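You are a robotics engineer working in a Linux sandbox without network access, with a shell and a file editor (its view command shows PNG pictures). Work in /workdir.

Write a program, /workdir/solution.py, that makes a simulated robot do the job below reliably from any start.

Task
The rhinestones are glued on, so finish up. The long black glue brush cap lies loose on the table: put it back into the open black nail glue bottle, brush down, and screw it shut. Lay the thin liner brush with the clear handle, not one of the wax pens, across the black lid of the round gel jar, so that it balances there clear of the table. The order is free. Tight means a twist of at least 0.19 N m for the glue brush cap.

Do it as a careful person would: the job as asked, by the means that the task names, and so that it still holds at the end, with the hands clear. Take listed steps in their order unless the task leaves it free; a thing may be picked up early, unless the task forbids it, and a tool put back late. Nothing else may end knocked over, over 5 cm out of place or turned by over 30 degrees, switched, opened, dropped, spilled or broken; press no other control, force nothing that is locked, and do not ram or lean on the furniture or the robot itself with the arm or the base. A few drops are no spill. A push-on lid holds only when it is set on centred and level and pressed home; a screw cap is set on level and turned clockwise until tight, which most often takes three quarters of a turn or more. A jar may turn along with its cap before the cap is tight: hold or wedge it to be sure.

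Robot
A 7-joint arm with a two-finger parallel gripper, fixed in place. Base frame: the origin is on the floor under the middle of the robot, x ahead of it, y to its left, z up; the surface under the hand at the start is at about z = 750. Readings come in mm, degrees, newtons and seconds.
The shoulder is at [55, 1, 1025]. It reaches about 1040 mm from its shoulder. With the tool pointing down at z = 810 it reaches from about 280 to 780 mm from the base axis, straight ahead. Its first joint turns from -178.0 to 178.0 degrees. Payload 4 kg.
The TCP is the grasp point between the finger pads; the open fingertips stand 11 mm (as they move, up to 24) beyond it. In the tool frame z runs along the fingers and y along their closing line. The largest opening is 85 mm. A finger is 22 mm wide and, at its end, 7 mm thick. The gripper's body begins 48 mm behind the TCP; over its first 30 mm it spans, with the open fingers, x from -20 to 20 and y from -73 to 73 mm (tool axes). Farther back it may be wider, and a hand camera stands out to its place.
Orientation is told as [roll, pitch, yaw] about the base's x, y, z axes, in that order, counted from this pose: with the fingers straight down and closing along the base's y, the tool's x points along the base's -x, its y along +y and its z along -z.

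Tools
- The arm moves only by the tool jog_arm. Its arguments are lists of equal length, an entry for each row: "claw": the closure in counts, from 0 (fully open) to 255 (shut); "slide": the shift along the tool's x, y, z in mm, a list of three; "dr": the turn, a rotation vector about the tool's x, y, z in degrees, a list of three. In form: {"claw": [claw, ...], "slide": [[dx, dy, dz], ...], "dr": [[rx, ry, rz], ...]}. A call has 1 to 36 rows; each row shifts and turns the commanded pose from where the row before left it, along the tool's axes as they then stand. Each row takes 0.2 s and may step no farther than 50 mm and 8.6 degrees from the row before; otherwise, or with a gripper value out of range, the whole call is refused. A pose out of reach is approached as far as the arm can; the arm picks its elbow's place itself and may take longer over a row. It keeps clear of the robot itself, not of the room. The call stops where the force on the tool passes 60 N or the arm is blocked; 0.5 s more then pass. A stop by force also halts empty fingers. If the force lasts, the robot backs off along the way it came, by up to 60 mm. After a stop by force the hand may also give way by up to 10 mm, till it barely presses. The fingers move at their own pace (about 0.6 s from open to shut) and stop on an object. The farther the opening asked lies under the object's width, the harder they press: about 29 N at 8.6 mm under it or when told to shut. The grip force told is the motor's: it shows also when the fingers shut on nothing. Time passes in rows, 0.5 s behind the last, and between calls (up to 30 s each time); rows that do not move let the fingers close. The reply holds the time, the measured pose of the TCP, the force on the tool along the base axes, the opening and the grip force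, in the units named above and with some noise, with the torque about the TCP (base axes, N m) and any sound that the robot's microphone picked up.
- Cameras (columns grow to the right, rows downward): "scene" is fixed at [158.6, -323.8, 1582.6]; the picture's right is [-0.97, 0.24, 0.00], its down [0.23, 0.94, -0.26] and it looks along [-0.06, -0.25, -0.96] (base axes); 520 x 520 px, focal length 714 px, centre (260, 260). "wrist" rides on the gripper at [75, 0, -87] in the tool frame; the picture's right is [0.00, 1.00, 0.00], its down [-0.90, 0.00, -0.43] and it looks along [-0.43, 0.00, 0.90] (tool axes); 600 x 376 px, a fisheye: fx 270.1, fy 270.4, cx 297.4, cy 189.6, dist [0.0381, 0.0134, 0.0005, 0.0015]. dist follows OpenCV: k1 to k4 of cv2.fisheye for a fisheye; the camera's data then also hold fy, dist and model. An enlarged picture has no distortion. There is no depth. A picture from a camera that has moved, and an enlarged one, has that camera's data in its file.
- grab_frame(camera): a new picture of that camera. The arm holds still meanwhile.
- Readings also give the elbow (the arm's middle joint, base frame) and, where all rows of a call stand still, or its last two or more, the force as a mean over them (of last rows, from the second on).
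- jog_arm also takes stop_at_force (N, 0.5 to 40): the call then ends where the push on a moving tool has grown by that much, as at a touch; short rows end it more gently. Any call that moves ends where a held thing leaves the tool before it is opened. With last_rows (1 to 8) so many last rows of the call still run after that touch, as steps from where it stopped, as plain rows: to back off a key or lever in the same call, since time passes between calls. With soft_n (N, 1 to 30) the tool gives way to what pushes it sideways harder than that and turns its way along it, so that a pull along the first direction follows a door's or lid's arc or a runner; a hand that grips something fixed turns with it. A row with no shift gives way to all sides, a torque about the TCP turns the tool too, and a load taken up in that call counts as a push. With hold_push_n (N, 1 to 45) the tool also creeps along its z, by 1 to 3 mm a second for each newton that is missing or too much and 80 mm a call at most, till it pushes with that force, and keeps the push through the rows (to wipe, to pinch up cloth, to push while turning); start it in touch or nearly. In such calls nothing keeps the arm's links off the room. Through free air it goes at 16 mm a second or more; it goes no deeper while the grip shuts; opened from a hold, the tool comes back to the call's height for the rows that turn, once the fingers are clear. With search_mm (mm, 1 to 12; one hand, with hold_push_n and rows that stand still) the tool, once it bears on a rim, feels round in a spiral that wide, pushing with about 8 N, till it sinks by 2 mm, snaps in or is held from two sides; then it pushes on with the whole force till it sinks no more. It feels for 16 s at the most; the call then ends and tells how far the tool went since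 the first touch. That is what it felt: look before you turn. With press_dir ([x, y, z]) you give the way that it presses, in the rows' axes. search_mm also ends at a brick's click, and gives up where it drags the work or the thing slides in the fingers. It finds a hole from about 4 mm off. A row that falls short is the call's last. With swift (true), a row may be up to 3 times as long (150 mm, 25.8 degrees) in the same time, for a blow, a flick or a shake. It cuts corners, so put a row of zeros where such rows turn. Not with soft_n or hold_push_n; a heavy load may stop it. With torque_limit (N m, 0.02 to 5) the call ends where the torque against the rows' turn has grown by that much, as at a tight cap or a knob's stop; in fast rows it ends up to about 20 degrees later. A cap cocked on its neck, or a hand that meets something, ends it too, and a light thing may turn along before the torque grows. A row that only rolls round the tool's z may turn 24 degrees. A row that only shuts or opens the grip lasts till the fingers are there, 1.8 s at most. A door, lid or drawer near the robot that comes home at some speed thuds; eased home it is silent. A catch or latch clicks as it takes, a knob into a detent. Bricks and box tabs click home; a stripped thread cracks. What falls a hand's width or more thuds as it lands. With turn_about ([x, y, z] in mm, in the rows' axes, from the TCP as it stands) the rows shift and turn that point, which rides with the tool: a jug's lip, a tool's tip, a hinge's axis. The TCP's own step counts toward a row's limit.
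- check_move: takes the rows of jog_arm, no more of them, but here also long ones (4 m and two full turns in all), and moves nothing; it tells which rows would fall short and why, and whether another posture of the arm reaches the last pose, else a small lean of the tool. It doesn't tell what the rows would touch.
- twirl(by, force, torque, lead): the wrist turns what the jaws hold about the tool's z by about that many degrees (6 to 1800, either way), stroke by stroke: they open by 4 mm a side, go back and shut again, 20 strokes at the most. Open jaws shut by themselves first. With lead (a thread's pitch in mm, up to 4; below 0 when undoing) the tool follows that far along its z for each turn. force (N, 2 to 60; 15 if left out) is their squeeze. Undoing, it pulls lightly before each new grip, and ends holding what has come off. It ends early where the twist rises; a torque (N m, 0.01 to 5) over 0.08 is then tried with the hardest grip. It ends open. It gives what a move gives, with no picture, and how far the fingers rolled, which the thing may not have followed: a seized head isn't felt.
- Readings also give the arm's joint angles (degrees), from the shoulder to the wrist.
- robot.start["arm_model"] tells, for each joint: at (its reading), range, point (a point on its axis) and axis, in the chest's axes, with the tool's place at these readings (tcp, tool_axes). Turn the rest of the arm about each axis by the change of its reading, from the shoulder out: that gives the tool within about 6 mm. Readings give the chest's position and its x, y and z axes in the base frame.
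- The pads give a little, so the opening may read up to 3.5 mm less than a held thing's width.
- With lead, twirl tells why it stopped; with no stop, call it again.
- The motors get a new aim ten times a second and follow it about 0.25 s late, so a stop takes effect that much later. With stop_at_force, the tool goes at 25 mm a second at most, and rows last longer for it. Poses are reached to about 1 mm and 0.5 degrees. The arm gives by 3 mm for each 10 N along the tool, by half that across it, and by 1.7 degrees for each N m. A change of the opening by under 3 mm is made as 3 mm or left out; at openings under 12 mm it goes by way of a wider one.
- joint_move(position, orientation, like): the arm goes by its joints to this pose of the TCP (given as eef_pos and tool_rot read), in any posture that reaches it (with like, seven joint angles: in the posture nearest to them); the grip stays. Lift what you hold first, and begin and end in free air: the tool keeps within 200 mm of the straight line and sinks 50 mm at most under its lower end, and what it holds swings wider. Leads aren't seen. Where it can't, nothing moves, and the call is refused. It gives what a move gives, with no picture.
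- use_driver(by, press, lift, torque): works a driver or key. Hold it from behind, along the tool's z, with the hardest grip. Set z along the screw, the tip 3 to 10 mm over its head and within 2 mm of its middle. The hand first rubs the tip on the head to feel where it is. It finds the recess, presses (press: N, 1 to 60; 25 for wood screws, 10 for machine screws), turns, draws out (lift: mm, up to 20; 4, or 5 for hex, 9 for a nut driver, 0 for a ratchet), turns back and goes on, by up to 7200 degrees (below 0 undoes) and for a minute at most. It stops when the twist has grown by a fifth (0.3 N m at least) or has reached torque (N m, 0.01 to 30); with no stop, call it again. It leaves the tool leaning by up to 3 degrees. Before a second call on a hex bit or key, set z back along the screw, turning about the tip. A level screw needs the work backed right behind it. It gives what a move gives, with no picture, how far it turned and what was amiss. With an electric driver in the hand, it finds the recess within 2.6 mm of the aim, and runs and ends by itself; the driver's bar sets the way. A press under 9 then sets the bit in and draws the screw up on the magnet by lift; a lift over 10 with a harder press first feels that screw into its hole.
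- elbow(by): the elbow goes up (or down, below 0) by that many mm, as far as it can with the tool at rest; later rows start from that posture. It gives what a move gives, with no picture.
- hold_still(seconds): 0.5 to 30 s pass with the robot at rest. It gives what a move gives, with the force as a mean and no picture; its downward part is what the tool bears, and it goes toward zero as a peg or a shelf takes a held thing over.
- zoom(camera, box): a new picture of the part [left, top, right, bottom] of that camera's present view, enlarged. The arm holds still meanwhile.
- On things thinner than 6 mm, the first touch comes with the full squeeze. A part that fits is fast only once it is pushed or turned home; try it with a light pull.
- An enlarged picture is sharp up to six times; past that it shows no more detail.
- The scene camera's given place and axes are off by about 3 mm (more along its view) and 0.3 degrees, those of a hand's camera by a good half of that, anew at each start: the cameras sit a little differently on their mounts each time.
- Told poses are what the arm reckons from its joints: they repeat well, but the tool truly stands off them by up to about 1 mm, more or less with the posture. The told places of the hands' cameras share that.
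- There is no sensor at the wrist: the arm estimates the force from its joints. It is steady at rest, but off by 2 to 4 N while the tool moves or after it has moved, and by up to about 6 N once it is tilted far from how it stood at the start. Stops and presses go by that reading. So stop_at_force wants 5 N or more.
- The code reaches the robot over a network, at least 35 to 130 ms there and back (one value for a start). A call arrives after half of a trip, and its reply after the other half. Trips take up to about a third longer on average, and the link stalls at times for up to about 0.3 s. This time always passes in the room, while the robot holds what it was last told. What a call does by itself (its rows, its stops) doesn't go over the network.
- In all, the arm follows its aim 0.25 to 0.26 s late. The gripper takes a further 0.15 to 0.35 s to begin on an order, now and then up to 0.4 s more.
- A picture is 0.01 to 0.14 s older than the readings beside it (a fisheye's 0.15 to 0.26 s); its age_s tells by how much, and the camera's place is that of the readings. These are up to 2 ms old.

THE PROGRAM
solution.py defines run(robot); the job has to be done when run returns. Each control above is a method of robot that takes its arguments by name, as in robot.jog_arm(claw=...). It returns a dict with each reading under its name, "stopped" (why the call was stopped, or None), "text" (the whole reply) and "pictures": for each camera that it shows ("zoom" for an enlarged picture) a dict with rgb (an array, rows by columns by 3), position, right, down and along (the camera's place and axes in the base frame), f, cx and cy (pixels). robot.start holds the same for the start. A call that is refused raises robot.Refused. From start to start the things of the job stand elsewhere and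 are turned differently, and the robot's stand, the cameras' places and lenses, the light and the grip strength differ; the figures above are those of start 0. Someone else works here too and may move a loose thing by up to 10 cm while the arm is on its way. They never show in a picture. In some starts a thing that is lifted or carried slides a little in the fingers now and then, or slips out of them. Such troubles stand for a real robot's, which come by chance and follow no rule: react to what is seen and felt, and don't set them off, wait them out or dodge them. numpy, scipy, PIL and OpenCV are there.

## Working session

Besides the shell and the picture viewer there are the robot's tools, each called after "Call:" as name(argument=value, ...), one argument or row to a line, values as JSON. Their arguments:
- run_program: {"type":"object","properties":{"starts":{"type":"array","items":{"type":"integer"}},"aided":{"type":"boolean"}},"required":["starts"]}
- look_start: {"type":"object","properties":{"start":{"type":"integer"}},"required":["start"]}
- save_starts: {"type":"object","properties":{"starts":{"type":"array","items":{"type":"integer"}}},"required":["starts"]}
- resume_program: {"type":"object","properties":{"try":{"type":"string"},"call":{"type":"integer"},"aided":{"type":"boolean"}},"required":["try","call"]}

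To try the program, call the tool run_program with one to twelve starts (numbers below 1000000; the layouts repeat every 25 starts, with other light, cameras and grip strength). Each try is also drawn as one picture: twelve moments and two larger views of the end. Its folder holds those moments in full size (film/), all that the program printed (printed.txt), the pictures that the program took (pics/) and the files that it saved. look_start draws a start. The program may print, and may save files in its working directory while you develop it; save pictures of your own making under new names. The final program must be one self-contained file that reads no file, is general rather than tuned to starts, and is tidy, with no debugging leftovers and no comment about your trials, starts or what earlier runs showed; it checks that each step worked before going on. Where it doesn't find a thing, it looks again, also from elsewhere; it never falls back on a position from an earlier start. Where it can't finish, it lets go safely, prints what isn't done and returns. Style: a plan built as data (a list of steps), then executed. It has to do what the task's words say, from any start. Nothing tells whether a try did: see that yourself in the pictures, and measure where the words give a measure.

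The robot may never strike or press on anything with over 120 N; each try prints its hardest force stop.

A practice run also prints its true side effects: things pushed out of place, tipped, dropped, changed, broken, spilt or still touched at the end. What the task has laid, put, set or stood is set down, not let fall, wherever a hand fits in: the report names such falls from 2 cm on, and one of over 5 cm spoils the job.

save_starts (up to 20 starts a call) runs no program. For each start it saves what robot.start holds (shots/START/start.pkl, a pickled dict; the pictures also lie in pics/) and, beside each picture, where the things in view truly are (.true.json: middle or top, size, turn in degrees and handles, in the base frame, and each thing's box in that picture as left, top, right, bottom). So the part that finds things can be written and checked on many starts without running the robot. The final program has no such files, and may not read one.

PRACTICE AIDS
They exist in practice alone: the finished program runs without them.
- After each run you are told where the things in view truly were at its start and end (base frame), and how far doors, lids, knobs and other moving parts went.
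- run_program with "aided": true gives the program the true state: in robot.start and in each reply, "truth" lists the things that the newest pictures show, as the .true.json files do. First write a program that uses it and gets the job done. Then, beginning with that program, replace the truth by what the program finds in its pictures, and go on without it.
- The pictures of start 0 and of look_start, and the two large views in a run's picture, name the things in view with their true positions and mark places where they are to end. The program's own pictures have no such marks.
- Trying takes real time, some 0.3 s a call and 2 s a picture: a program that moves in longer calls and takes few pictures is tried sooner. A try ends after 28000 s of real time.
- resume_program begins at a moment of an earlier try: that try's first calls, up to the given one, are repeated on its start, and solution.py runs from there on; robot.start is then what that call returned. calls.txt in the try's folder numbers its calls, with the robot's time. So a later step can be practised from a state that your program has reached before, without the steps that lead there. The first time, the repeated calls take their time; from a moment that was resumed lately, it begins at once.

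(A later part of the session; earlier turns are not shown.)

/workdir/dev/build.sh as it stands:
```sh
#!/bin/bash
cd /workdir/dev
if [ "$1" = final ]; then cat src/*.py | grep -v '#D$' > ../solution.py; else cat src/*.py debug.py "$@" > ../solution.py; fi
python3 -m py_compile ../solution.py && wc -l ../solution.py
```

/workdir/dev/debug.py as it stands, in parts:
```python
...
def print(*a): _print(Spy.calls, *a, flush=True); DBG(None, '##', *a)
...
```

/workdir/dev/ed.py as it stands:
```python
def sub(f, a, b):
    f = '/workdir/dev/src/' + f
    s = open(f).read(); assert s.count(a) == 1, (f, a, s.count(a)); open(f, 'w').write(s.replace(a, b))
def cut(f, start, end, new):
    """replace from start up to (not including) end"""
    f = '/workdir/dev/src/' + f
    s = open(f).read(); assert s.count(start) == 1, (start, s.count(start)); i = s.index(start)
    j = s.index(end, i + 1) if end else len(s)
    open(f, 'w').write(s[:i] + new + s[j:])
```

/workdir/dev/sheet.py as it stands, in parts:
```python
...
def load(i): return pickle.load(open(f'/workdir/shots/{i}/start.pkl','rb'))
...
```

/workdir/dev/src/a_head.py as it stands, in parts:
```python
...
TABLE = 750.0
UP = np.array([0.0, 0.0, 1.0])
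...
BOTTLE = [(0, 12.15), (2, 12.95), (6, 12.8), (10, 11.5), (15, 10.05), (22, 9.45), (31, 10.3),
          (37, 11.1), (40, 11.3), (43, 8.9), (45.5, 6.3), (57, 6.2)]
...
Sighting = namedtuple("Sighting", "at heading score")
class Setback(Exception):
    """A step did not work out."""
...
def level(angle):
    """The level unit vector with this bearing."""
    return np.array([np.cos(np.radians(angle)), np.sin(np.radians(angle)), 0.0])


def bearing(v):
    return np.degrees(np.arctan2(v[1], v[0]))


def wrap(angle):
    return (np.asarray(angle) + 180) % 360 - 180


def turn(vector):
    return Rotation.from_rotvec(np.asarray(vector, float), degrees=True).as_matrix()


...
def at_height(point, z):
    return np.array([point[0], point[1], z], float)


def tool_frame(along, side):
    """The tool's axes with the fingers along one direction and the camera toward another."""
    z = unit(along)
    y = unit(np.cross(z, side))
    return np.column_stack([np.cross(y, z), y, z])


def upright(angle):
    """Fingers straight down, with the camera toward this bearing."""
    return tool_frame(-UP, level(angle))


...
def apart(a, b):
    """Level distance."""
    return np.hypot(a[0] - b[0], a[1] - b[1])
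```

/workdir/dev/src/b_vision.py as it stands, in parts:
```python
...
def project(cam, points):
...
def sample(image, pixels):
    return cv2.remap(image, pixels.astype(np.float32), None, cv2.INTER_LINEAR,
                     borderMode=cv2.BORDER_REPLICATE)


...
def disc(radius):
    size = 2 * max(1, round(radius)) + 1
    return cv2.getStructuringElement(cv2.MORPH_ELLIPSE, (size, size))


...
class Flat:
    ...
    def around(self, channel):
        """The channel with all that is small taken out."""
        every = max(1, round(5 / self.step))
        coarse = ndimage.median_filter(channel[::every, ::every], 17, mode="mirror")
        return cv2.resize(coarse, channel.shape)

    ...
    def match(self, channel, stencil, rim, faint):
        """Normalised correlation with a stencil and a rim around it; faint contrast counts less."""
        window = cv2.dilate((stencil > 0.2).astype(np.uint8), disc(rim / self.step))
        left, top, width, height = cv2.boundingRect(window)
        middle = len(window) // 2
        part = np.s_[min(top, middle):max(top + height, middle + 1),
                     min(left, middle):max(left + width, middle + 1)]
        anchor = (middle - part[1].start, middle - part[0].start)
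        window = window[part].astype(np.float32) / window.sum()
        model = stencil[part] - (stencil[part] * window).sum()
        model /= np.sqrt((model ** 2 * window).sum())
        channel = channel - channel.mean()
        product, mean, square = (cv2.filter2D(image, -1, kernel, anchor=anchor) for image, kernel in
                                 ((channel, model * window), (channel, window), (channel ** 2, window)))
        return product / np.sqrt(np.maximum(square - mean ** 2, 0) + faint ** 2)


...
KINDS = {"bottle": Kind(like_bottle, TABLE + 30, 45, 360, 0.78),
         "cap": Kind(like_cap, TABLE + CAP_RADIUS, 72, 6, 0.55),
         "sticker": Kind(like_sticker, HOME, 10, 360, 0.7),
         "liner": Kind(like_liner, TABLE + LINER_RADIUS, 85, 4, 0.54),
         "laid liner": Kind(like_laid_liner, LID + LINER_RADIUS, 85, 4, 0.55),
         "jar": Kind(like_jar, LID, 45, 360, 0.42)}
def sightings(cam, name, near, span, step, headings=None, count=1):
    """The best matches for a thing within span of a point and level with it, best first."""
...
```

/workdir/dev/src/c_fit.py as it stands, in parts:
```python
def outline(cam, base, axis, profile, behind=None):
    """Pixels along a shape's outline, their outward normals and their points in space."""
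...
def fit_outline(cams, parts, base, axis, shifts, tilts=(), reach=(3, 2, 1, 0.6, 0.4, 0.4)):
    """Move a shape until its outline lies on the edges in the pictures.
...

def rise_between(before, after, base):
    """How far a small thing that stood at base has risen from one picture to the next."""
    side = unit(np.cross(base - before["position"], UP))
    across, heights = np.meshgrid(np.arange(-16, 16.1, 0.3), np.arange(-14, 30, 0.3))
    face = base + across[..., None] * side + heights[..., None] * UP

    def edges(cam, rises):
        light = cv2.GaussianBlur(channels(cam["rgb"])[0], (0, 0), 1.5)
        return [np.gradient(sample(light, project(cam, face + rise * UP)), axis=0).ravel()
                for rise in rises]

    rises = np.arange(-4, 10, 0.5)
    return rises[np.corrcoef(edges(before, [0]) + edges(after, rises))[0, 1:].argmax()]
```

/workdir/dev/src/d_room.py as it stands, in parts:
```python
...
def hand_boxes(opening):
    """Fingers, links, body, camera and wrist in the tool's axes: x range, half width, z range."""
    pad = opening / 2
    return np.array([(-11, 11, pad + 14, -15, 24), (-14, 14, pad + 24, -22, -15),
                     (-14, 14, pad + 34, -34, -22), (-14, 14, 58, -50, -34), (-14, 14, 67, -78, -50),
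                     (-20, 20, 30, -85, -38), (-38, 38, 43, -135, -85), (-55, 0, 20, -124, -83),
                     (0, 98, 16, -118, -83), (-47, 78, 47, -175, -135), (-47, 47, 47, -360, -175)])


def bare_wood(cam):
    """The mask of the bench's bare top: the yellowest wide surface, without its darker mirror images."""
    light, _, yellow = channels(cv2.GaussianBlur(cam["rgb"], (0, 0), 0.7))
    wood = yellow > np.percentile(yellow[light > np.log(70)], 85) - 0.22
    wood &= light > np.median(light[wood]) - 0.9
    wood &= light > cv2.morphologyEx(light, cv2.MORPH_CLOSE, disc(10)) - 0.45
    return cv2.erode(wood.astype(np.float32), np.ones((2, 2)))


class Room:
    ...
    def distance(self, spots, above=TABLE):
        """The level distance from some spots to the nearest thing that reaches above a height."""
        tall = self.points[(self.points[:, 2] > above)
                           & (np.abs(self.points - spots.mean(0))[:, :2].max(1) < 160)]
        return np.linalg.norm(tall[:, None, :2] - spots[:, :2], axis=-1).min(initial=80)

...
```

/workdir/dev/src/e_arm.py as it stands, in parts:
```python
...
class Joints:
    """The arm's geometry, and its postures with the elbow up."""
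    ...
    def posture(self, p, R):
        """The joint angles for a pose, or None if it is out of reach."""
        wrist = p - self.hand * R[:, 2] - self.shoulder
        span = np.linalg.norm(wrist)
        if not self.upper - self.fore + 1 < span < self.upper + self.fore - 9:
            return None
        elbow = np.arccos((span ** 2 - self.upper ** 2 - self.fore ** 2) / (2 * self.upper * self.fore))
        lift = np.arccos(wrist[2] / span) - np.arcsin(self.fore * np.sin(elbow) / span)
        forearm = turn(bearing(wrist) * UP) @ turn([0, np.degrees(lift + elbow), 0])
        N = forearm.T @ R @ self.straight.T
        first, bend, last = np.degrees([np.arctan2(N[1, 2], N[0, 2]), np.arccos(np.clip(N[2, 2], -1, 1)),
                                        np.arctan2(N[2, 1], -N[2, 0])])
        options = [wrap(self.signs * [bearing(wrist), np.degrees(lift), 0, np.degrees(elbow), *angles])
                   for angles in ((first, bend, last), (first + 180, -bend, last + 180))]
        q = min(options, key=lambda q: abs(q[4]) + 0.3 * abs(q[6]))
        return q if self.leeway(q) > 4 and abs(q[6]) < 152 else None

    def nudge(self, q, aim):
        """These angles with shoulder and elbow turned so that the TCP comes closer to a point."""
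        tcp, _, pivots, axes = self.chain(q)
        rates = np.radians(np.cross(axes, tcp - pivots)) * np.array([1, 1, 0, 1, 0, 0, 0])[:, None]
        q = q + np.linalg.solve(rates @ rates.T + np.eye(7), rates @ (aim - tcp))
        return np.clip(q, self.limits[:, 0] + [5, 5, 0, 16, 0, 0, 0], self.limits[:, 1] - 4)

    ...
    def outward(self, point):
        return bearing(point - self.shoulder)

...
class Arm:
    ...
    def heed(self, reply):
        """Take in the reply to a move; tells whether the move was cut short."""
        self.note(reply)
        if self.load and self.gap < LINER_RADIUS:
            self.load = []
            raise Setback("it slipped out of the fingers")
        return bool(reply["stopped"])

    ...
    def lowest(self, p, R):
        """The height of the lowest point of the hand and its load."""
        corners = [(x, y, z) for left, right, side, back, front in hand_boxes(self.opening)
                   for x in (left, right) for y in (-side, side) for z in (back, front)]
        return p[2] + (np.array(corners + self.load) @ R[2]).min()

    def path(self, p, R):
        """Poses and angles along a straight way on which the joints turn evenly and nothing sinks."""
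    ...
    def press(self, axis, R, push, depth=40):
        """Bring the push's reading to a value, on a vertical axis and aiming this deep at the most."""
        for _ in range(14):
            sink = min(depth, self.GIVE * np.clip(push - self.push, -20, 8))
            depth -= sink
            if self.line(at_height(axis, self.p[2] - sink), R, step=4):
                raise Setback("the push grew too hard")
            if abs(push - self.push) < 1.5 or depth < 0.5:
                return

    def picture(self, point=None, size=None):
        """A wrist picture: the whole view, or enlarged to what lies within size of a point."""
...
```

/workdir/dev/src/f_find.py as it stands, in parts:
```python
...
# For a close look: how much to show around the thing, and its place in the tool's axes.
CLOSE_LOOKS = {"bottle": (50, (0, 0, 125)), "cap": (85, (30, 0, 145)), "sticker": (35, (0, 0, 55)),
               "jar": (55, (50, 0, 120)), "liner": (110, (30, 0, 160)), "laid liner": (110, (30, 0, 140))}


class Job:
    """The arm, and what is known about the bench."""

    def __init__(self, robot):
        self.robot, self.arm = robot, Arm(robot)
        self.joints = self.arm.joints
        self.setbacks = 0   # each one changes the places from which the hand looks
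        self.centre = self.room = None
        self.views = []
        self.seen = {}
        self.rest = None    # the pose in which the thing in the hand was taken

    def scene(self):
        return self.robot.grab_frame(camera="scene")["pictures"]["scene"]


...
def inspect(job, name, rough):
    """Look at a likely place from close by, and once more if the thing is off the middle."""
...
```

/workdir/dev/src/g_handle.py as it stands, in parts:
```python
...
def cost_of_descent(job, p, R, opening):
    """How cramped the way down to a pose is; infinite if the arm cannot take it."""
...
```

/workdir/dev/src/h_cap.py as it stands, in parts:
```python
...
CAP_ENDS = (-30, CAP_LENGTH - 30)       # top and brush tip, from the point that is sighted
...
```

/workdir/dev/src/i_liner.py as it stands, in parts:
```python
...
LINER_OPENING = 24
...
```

```bash
cd /workdir; for s in 2 20; do echo == $s; grep -E "LIMIT| top " runs/041_start$s/log.txt | cut -c1-135; done
```

```text
== 2
 66 -- find the cap's top 
 78 top [3.76 -585.68 858.02] 0.24  C[4, -586, 810]t0 B[4, -586]y11t0 rel313
 90 top [4.00 -585.28 855.97] 0.18  C[4, -585, 808]t0 B[4, -585]y8t0 rel76
103 top [4.49 -584.55 853.40] 0.31  C[4, -584, 806]t0 B[4, -584]y4t0 rel199
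117 top [3.19 -585.59 851.07] 0.03  C[3, -585, 803]t0 B[3, -585]y-16t0 rel339
129 top [2.58 -585.34 851.50] 0.07  C[2, -585, 803]t0 B[2, -585]y107t0 rel337
135 LIMIT 0.05 push 0.00 fired True after 1.20  C[2, -585, 803]t0 B[2, -585]y107t0 rel337
138 LIMIT 0.10 push -2.00 fired False after 11.90  C[2, -585, 803]t0 B[2, -585]y107t0 rel337
145 LIMIT 0.22 push 19.00 fired False after 12.10  C[3, -586, 803]t0 B[3, -586]y99t0 rel333
149 LIMIT 0.15 push 20.80 fired True after 3.40  C[3, -586, 803]t0 B[3, -586]y96t0 rel333
155 LIMIT 0.10 push 18.60 fired True after 0.60  C[3, -586, 803]t0 B[3, -586]y95t0 rel333
163 LIMIT 0.22 push 33.00 fired False after 11.60  C[3, -586, 803]t0 B[3, -586]y88t0 rel328
168 LIMIT 0.22 push 35.10 fired True after 5.30  C[3, -587, 803]t1 B[3, -586]y84t1 rel326
177 LIMIT 0.19 push 34.50 fired True after 1.00  C[2, -588, 803]t1 B[2, -588]y82t1 rel326
187 LIMIT 0.22 push 47.20 fired True after 7.00  C[3, -589, 803]t1 B[3, -589]y77t1 rel323
198 LIMIT 0.26 push 45.70 fired True after 1.40  C[3, -589, 803]t0 B[3, -589]y75t0 rel324
208 LIMIT 0.30 push 45.00 fired True after 2.50  C[3, -589, 803]t0 B[3, -589]y73t0 rel323
217 LIMIT 0.34 push 46.70 fired True after 3.10  C[2, -590, 803]t1 B[2, -589]y70t1 rel323
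227 LIMIT 0.38 push 46.70 fired False after 11.50  C[2, -589, 803]t0 B[2, -589]y60t0 rel321
231 LIMIT 0.45 push 46.30 fired False after 11.60  C[2, -587, 803]t0 B[2, -587]y48t0 rel321
== 20
 63 -- find the cap's top 
 75 top [423.28 -538.57 857.63] 0.11  C[423, -539, 810]t0 B[423, -539]y139t0 rel284
 87 top [422.97 -539.72 855.84] 0.18  C[423, -540, 808]t0 B[423, -540]y137t0 rel46
100 top [423.47 -539.35 853.32] 0.10  C[424, -540, 806]t0 B[424, -540]y134t0 rel170
112 top [420.63 -539.52 850.95] 0.15  C[421, -540, 803]t0 B[421, -540]y113t0 rel310
123 top [419.83 -542.13 851.12] 0.28  C[420, -542, 803]t0 B[420, -542]y-124t0 rel307
128 LIMIT 0.05 push 0.00 fired False after 11.90  C[420, -542, 803]t0 B[420, -542]y-124t0 rel307
131 LIMIT 0.10 push 0.10 fired False after 12.40  C[420, -542, 803]t0 B[420, -542]y-124t0 rel307
140 LIMIT 0.22 push 20.40 fired False after 11.90  C[421, -542, 803]t0 B[421, -542]y-130t0 rel302
144 LIMIT 0.15 push 19.40 fired True after 1.50  C[421, -542, 803]t0 B[421, -542]y-132t0 rel302
150 LIMIT 0.10 push 19.40 fired True after 1.10  C[421, -543, 803]t1 B[421, -543]y-134t0 rel303
159 LIMIT 0.22 push 33.60 fired False after 12.00  C[421, -543, 803]t0 B[421, -543]y-142t0 rel298
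163 LIMIT 0.22 push 34.70 fired True after 1.90  C[421, -543, 803]t0 B[421, -543]y-143t0 rel297
173 LIMIT 0.19 push 33.50 fired True after 1.50  C[421, -542, 803]t0 B[421, -543]y-144t0 rel296
184 LIMIT 0.22 push 45.60 fired True after 1.50  C[422, -543, 803]t1 B[422, -543]y-145t1 rel295
195 LIMIT 0.26 push 45.30 fired False after 11.40  C[423, -544, 803]t0 B[423, -544]y-154t0 rel293
199 LIMIT 0.30 push 46.50 fired False after 11.70  C[422, -544, 803]t0 B[422, -544]y-166t0 rel293
205 -- find the cap's top 
211 top [421.88 -543.75 850.72] 0.06  C[422, -544, 803]t0 B[422, -544]y-166t0 rel293
223 top [422.85 -545.03 851.26] 0.21  C[423, -545, 803]t0 B[423, -545]y-45t0 rel293
229 LIMIT 0.05 push 0.00 fired False after 11.90  C[423, -545, 803]t0 B[423, -545]y-45t0 rel293
232 LIMIT 0.10 push -0.60 fired False after 12.00  C[423, -545, 803]t0 B[423, -545]y-45t0 rel293
240 LIMIT 0.22 push 19.90 fired False after 12.10  C[424, -546, 803]t0 B[424, -545]y-57t0 rel293
244 LIMIT 0.15 push 19.10 fired True after 5.60  C[424, -546, 803]t1 B[424, -546]y-62t1 rel292
250 LIMIT 0.10 push 18.60 fired True after 1.60  C[425, -546, 803]t0 B[425, -546]y-63t0 rel292
259 LIMIT 0.22 push 34.10 fired True after 1.20  C[425, -547, 803]t0 B[425, -547]y-65t0 rel293
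268 LIMIT 0.22 push 34.20 fired True after 1.80  C[425, -547, 803]t0 B[425, -547]y-67t0 rel292
277 LIMIT 0.19 push 32.80 fired True after 1.00  C[424, -547, 803]t0 B[424, -547]y-68t0 rel292
288 LIMIT 0.22 push 45.30 fired True after 1.40  C[424, -547, 803]t0 B[424, -547]y-70t0 rel293
299 LIMIT 0.26 push 45.40 fired True after 1.70  C[425, -547, 803]t0 B[425, -547]y-72t0 rel293
309 LIMIT 0.30 push 44.60 fired True after 1.80  C[425, -548, 803]t0 B[425, -547]y-73t0 rel292
320 LIMIT 0.34 push 44.90 fired False after 11.60  C[424, -547, 803]t1 B[424, -547]y-84t1 rel292
324 LIMIT 0.38 push 45.30 fired True after 10.60  C[424, -547, 803]t0 B[424, -547]y-95t0 rel291
335 LIMIT 0.45 push 46.40 fired False after 11.80  C[424, -547, 803]t1 B[424, -547]y-106t1 rel291
```

```bash
cd /workdir; grep -E "^ *(19[5-9]|20[0-5]) " runs/041_start20/log.txt | cut -c1-200; grep -h "!" runs/03[3-9]*/log.txt runs/04*/log.txt | sed -E 's/^ *[0-9]+ +! //; s/row [0-9]+/row N/; s/  C\[.*//' | cut -c1-70 | sort | uniq -c | sort -rn | head -20
```

```text
195 LIMIT 0.26 push 45.30 fired False after 11.40  C[423, -544, 803]t0 B[423, -544]y-154t0 rel293
199 LIMIT 0.30 push 46.50 fired False after 11.70  C[422, -544, 803]t0 B[422, -544]y-166t0 rel293
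201    ! [] stopped in row 2: the arm was blocked; the commanded pose is 
201 ## tighten the cap: the push grew too hard 
205 -- find the cap's top 
     71 [] stopped in row N: the torque grew by the amount asked; the c 
      6 [heard: thud] None 
      2 [heard: thud, thud] None 
      1 [] stopped in row N: the arm was blocked; the commanded pose is 
```

```bash
cd /workdir/dev; grep -n -v '#D$' src/*.py | awk -F: '{f=$1; n=$2; $1="";$2=""; s=$0; if (length(s)-2>100) print f":"n":"length(s)-2}' | tr '\n' ' '; echo; for f in src/*.py; do awk -v f=$f 'length($0)>100 && $0 !~ /#D$/ {print f":"NR": "$0}' $f; done
```

```text
src/b_vision.py:72:104 src/b_vision.py:104:104 src/b_vision.py:184:108 src/b_vision.py:188:110 src/d_room.py:7:101 src/d_room.py:13:105 src/e_arm.py:33:104 src/e_arm.py:37:105 src/e_arm.py:39:103 src/e_arm.py:81:104 src/e_arm.py:97:106 src/e_arm.py:130:102 src/e_arm.py:141:112 src/e_arm.py:182:103 src/e_arm.py:205:107 src/f_find.py:7:106 src/f_find.py:32:105 src/g_handle.py:101:109 src/h_cap.py:11:107 src/h_cap.py:15:104 src/h_cap.py:59:110 src/h_cap.py:96:112 src/h_cap.py:128:104 src/h_cap.py:144:101 src/h_cap.py:146:108 src/h_cap.py:251:105 src/i_liner.py:29:109 
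src/b_vision.py:72:         self.black = cv2.morphologyEx(np.clip((self.around(self.light) - self.light - 0.3) / 0.6, 0, 1),
src/b_vision.py:104:                                  ((channel, model * window), (channel, window), (channel ** 2, window)))
src/b_vision.py:184:         headings = bearing(sightings(cam, name, near, span, 1.0)[0].heading) + np.append(swing, swing + 180)
src/b_vision.py:188:     return sightings(cam, name, rough.at, 4, min(0.4, kind.size / 100), bearing(rough.heading) + swing / 2)[0]
src/d_room.py:7:                      (-14, 14, pad + 34, -34, -22), (-14, 14, 58, -50, -34), (-14, 14, 67, -78, -50),
src/d_room.py:13:     """The mask of the bench's bare top: the yellowest wide surface, without its darker mirror images."""
src/e_arm.py:33:         elbow = np.arccos((span ** 2 - self.upper ** 2 - self.fore ** 2) / (2 * self.upper * self.fore))
src/e_arm.py:37:         first, bend, last = np.degrees([np.arctan2(N[1, 2], N[0, 2]), np.arccos(np.clip(N[2, 2], -1, 1)),
src/e_arm.py:39:         options = [wrap(self.signs * [bearing(wrist), np.degrees(lift), 0, np.degrees(elbow), *angles])
src/e_arm.py:81:         self.R = Rotation.from_euler("xyz", reply["tool_rot"], degrees=True).as_matrix() @ self.DOWNWARD
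src/e_arm.py:97:             if self.heed(self.robot.jog_arm(claw=[claw] * len(shifts), slide=shifts, dr=turns, **limits)):
src/e_arm.py:130:         """Poses and angles along a straight way on which the joints turn evenly and nothing sinks."""
src/e_arm.py:141:                 q = self.joints.nudge(q, at_height(aim, max(aim[2], at[2] + floor + 5 - self.lowest(at, axes))))
src/e_arm.py:182:         """Bring the push's reading to a value, on a vertical axis and aiming this deep at the most."""
src/e_arm.py:205:         """A close picture with the camera toward a bearing and the point at a place in the tool's axes."""
src/f_find.py:7:                "jar": (55, (50, 0, 120)), "liner": (110, (30, 0, 160)), "laid liner": (110, (30, 0, 140))}
src/f_find.py:32:     return shoulder + np.clip(apart(toward, shoulder) - 60, 500, 620) * level(job.joints.outward(toward))
src/g_handle.py:101:     """Costs of the poses that lay the brush in the hand on the table, best with its tip toward the robot."""
src/h_cap.py:11:     """Costs of the orientations for setting the cap on, held with this top and axis in the tool's axes."""
src/h_cap.py:15:         R = tool_frame(np.cos(tilt) * level(job.joints.outward(bottle) + swing) - np.sin(tilt) * UP, UP)
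src/h_cap.py:59:                     and job.room.distance(way) > 17 and from_cap.min() > 24 and from_cap[-1, :10].min() > 60):
src/h_cap.py:96:     cap = inspect(job, "cap", Sighting(at_height(top, KINDS["cap"].height) - CAP_ENDS[0] * heading, heading, 1))
src/h_cap.py:128:     for along, aside in ((0, 0), (5, 0), (0, 5), (0, -5), (-5, 0), (10, 0), (10, 5), (10, -5), (16, 0)):
src/h_cap.py:144:     """Correct the bottle's place from a picture past the cap in the hand; tells whether it shows."""
src/h_cap.py:146:     base, _, share = fit_outline([cam], [(BOTTLE, 1, None)], at_height(bottle.at, TABLE), UP, np.eye(3)[:2])
src/h_cap.py:251:     top = np.linalg.solve(sum(across for across, _ in sights), sum(across @ at for across, at in sights))
src/i_liner.py:29:             yield cost_of_descent(job, p, R, LINER_OPENING) + max(0, 35 - free) / 2 + abs(swing) / 90, (p, R)
```

```bash
cd /workdir/dev; python3 - <<'E'
from ed import *
f='b_vision.py'
sub(f,'''        self.black = cv2.morphologyEx(np.clip((self.around(self.light) - self.light - 0.3) / 0.6, 0, 1),
                                      cv2.MORPH_CLOSE, disc(1.5 / step))
''','''        black = np.clip((self.around(self.light) - self.light - 0.3) / 0.6, 0, 1)
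        self.black = cv2.morphologyEx(black, cv2.MORPH_CLOSE, disc(1.5 / step))
''')
sub(f,'''        product, mean, square = (cv2.filter2D(image, -1, kernel, anchor=anchor) for image, kernel in
                                 ((channel, model * window), (channel, window), (channel ** 2, window)))
        return product / np.sqrt(np.maximum(square - mean ** 2, 0) + faint ** 2)
''','''        agreement = cv2.filter2D(channel, -1, model * window, anchor=anchor)
        mean = cv2.filter2D(channel, -1, window, anchor=anchor)
        square = cv2.filter2D(channel ** 2, -1, window, anchor=anchor)
        return agreement / np.sqrt(np.maximum(square - mean ** 2, 0) + faint ** 2)
''')
sub(f,'''        headings = bearing(sightings(cam, name, near, span, 1.0)[0].heading) + np.append(swing, swing + 180)
''','''        coarse = sightings(cam, name, near, span, 1.0)[0]
        headings = bearing(coarse.heading) + np.append(swing, swing + 180)
''')
sub(f,'''    return sightings(cam, name, rough.at, 4, min(0.4, kind.size / 100), bearing(rough.heading) + swing / 2)[0]
''','''    step = min(0.4, kind.size / 100)
    return sightings(cam, name, rough.at, 4, step, bearing(rough.heading) + swing / 2)[0]
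''')
f='d_room.py'
cut(f,'    return np.array([(-11, 11, pad + 14','\n\ndef bare_wood','''    return np.array([(-11, 11, pad + 14, -15, 24), (-14, 14, pad + 24, -22, -15),
                     (-14, 14, pad + 34, -34, -22), (-14, 14, 58, -50, -34),
                     (-14, 14, 67, -78, -50), (-20, 20, 30, -85, -38), (-38, 38, 43, -135, -85),
                     (-55, 0, 20, -124, -83), (0, 98, 16, -118, -83), (-47, 78, 47, -175, -135),
                     (-47, 47, 47, -360, -175)])
''')
sub(f,'''"""The mask of the bench's bare top: the yellowest wide surface, without its darker mirror images."""''',
'''"""The mask of the bench's bare top: the yellowest wide surface, less its mirror images."""''')
f='e_arm.py'
cut(f,'        elbow = np.arccos((span ** 2','        q = min(options, key=lambda q','''        upper, fore = self.upper, self.fore
        elbow = np.arccos((span ** 2 - upper ** 2 - fore ** 2) / (2 * upper * fore))
        lift = np.arccos(wrist[2] / span) - np.arcsin(fore * np.sin(elbow) / span)
        arm = [bearing(wrist), np.degrees(lift), 0, np.degrees(elbow)]
        N = (turn(arm[0] * UP) @ turn([0, arm[1] + arm[3], 0])).T @ R @ self.straight.T
        first, last = bearing(N[:, 2]), bearing(N[2] * [-1, 1, 1])
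        bend = np.degrees(np.arccos(np.clip(N[2, 2], -1, 1)))
        options = [wrap(self.signs * [*arm, first, bend, last]),
                   wrap(self.signs * [*arm, first + 180, -bend, last + 180])]
''')
sub(f,'''        self.R = Rotation.from_euler("xyz", reply["tool_rot"], degrees=True).as_matrix() @ self.DOWNWARD
''','''        told = Rotation.from_euler("xyz", reply["tool_rot"], degrees=True)
        self.R = told.as_matrix() @ self.DOWNWARD
''')
sub(f,'''            if self.heed(self.robot.jog_arm(claw=[claw] * len(shifts), slide=shifts, dr=turns, **limits)):
''','''            reply = self.robot.jog_arm(claw=[claw] * len(shifts), slide=shifts, dr=turns, **limits)
            if self.heed(reply):
''')
sub(f,'"""Poses and angles along a straight way on which the joints turn evenly and nothing sinks."""',
      '"""Poses and angles along a straight way on which joints turn evenly and nothing sinks."""')
sub(f,'''                q = self.joints.nudge(q, at_height(aim, max(aim[2], at[2] + floor + 5 - self.lowest(at, axes))))
''','''                clear = at[2] + floor + 5 - self.lowest(at, axes)
                q = self.joints.nudge(q, at_height(aim, max(aim[2], clear)))
''')
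sub(f,'''"""Bring the push's reading to a value, on a vertical axis and aiming this deep at the most."""''',
      '''"""Bring the push's reading to a value, on a vertical axis and aiming this deep at most."""''')
sub(f,'raise Setback("the push grew too hard")','raise Setback("the push was cut short")')
sub(f,'''"""A close picture with the camera toward a bearing and the point at a place in the tool's axes."""''',
      '''"""Picture a point from close by: at this place in the tool's axes, from this bearing."""''')
f='f_find.py'
cut(f,'CLOSE_LOOKS = {','\n\nclass Job','''CLOSE_LOOKS = {"bottle": (50, (0, 0, 125)),
               "cap": (85, (30, 0, 145)),
               "sticker": (35, (0, 0, 55)),
               "liner": (110, (30, 0, 160)),
               "laid liner": (110, (30, 0, 140)),
               "jar": (55, (50, 0, 120))}
''')
sub(f,'''    return shoulder + np.clip(apart(toward, shoulder) - 60, 500, 620) * level(job.joints.outward(toward))
''','''    radius = np.clip(apart(toward, shoulder) - 60, 500, 620)
    return shoulder + radius * level(job.joints.outward(toward))
''')
f='g_handle.py'
sub(f,'"""Costs of the poses that lay the brush in the hand on the table, best with its tip toward the robot."""',
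      '"""Costs of the poses that lay the held brush on the table, best with its tip to the robot."""')
f='h_cap.py'
sub(f,'''"""Costs of the orientations for setting the cap on, held with this top and axis in the tool's axes."""''',
      '''"""Costs of the orientations that set the cap on; its top and axis are in the tool's axes."""''')
sub(f,'''        R = tool_frame(np.cos(tilt) * level(job.joints.outward(bottle) + swing) - np.sin(tilt) * UP, UP)
''','''        ahead = level(job.joints.outward(bottle) + swing)
        R = tool_frame(np.cos(tilt) * ahead - np.sin(tilt) * UP, UP)
''')
sub(f,'''                    and job.room.distance(way) > 17 and from_cap.min() > 24 and from_cap[-1, :10].min() > 60):
''','''                    and job.room.distance(way) > 17
                    and from_cap.min() > 24 and from_cap[-1, :10].min() > 60):
''')
sub(f,'''    cap = inspect(job, "cap", Sighting(at_height(top, KINDS["cap"].height) - CAP_ENDS[0] * heading, heading, 1))
''','''    laid = at_height(top, KINDS["cap"].height) - CAP_ENDS[0] * heading
    cap = inspect(job, "cap", Sighting(laid, heading, 1))
''')
sub(f,'''    for along, aside in ((0, 0), (5, 0), (0, 5), (0, -5), (-5, 0), (10, 0), (10, 5), (10, -5), (16, 0)):
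''','''    slides = (0, 0), (5, 0), (0, 5), (0, -5), (-5, 0), (10, 0), (10, 5), (10, -5), (16, 0)
    for along, aside in slides:
''')
sub(f,'''"""Correct the bottle's place from a picture past the cap in the hand; tells whether it shows."""''',
      '''"""Correct the bottle's place from a picture past the held cap; tells whether it shows."""''')
sub(f,'''    base, _, share = fit_outline([cam], [(BOTTLE, 1, None)], at_height(bottle.at, TABLE), UP, np.eye(3)[:2])
''','''    base = at_height(bottle.at, TABLE)
    base, _, share = fit_outline([cam], [(BOTTLE, 1, None)], base, UP, np.eye(3)[:2])
''')
sub(f,'''    top = np.linalg.solve(sum(across for across, _ in sights), sum(across @ at for across, at in sights))
''','''    top = np.linalg.solve(sum(across for across, _ in sights),
                          sum(across @ at for across, at in sights))
''')
f='i_liner.py'
sub(f,'''            yield cost_of_descent(job, p, R, LINER_OPENING) + max(0, 35 - free) / 2 + abs(swing) / 90, (p, R)
''','''            cost = max(0, 35 - free) / 2 + abs(swing) / 90
            yield cost + cost_of_descent(job, p, R, LINER_OPENING), (p, R)
''')
E
grep -n "fit_outline(" src/*.py | cut -c1-150
for f in src/*.py; do awk -v f=$f 'length($0)>100 && $0 !~ /#D$/ {print f":"NR": "$0}' $f; done
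./build.sh final; cat src_bak_038/*.py | grep -v '#D$' > /tmp/old_sol.py
python3 - <<'E'
import sys,pickle,glob,numpy as np
sys.path[:0]=['/tmp','/workdir']
import old_sol as O, solution as S
st=pickle.load(open(sorted(glob.glob('/workdir/shots/*/start.pkl'))[0],'rb'))
a,b=O.Joints(st),S.Joints(st)
rng=np.random.default_rng(0); n=0; worst=0
for i in range(3000):
    p=rng.uniform([-300,-800,760],[600,-300,1100]); R=S.turn(rng.normal(0,50,3))@S.upright(rng.uniform(-180,180))
    q1,q2=a.posture(p,R),b.posture(p,R)
    assert (q1 is None)==(q2 is None)
    if q1 is not None: n+=1; worst=max(worst,abs(q1-q2).max())
print(n,worst)
E
```

```text
src/c_fit.py:23:def fit_outline(cams, parts, base, axis, shifts, tilts=(), reach=(3, 2, 1, 0.6, 0.4, 0.4)):
src/f_find.py:108:        base = fit_outline([cam], [(BOTTLE, 1, None)], at_height(seen.at, TABLE), UP, np.eye(3))[0]
src/h_cap.py:134:        fits.append(fit_outline([cam], parts, start, axis, np.eye(3), (across, sideways)))
src/h_cap.py:151:    base, _, share = fit_outline([cam], [(BOTTLE, 1, None)], base, UP, np.eye(3)[:2])
1370 ../solution.py
1286 1.9895196601282805e-13
```

```bash
cd /workdir/dev; python3 - <<'E'
from ed import *
cut('c_fit.py','def fit_outline(','def rise_between','''def fit_outline(cam, parts, base, axis, shifts, tilts=()):
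    """Move a shape until its outline lies on the edges in a picture.

    parts lists (profile, +1 if darker than its surroundings else -1, profile that may hide it).
    The shape may shift along shifts and tilt about tilts. Also returns the share of the
    outline that found an edge.
    """
    light = cv2.GaussianBlur(np.sqrt(cam["rgb"].mean(-1, dtype=np.float32)), (0, 0), 1.2)
    share = 0.0
    for width in (3, 2, 1, 0.6, 0.4, 0.4):
        scale = cam["f"] / np.linalg.norm(base - cam["position"])
        steps = np.arange(-np.ceil(width * scale) - 1, np.ceil(width * scale) + 1.1, 0.25)
        rows, gaps, weights = [], [], []
        for profile, sign, behind in parts:
            pixels, normals, points = outline(cam, base, axis, profile, behind)
            if not len(pixels):
                continue
            lines = sample(light, pixels[:, None] + steps[:, None] * normals[:, None])
            slope = sign * (lines[:, 8:] - lines[:, :-8]) / 2
            gaps.append(steps[4:-4][slope.argmax(1)] / scale)
            weights.append(np.clip(slope.max(1) / 0.3 - 0.3, 0, 1))
            moves = list(shifts) + [np.cross(t, points - base) / 50 for t in tilts]
            rows.append(np.stack([((project(cam, points + m) - pixels) * normals).sum(1)
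                                  for m in moves], -1) / scale)
        if not rows:
            break
        rows, gaps, weights = np.vstack(rows), np.concatenate(gaps), np.concatenate(weights)
        move = np.zeros(rows.shape[1])
        for tolerance in width * np.geomspace(1, 0.25, 8):
            w = weights / (1 + ((gaps - rows @ move) / tolerance) ** 2) ** 2
            move = np.linalg.solve(rows.T * w @ rows + 0.02 * np.eye(len(move)), rows.T * w @ gaps)
        share = np.mean((np.abs(gaps - rows @ move) < 0.25) & (weights > 0.3))
        base = base + move[:len(shifts)] @ np.array(shifts)
        for amount, tilt in zip(move[len(shifts):], tilts):
            axis = turn(tilt * np.degrees(amount / 50)) @ axis
    return base, axis, share


''')
sub('f_find.py','fit_outline([cam],','fit_outline(cam,')
sub('h_cap.py','fit_outline([cam], parts','fit_outline(cam, parts')
sub('h_cap.py','fit_outline([cam], [(B','fit_outline(cam, [(B')
E
./build.sh
cat > /workdir/dev/summ.py <<'E'
import sys,glob,re
for d in sorted(glob.glob(f'/workdir/runs/{sys.argv[1]}_start*'), key=lambda d:int(d.split('start')[1])):
    L=open(d+'/log.txt').read().split('\n')
    g=lambda k:[l for l in L if re.match(r' *\d+ +'+k,l)]
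    sc=lambda n:min([float(re.search(r's(-?\d\.\d+)>',l).group(1)) for l in g('recognise '+n+' <')] or [0])
    print(d.split('start')[1], 'pecks',len(g('peck')),'held',min(float(l.split()[2]) for l in g('held')) if g('held') else None,
      'inview',min([float(l.split()[4]) for l in g('bottle in view')] or [0]),
      'sc',[sc(n) for n in ('bottle','cap','jar','liner','laid liner')],'NO',len([l for l in L if '[NO' in l]),
      'tight',[' '.join(l.split()[2:5]) for l in g('tight ')],'shift',len(g('shift')),'aside',len(g('aside')),
      'check',[l.split('check')[1].split(']')[0] for l in g('check')], [l.split('## ')[1][:60] for l in g('##') if 'cpu' not in l and 'Done' not in l],[l[:40] for l in L if 'heard' in l])
E
```

```text
1446 ../solution.py
```

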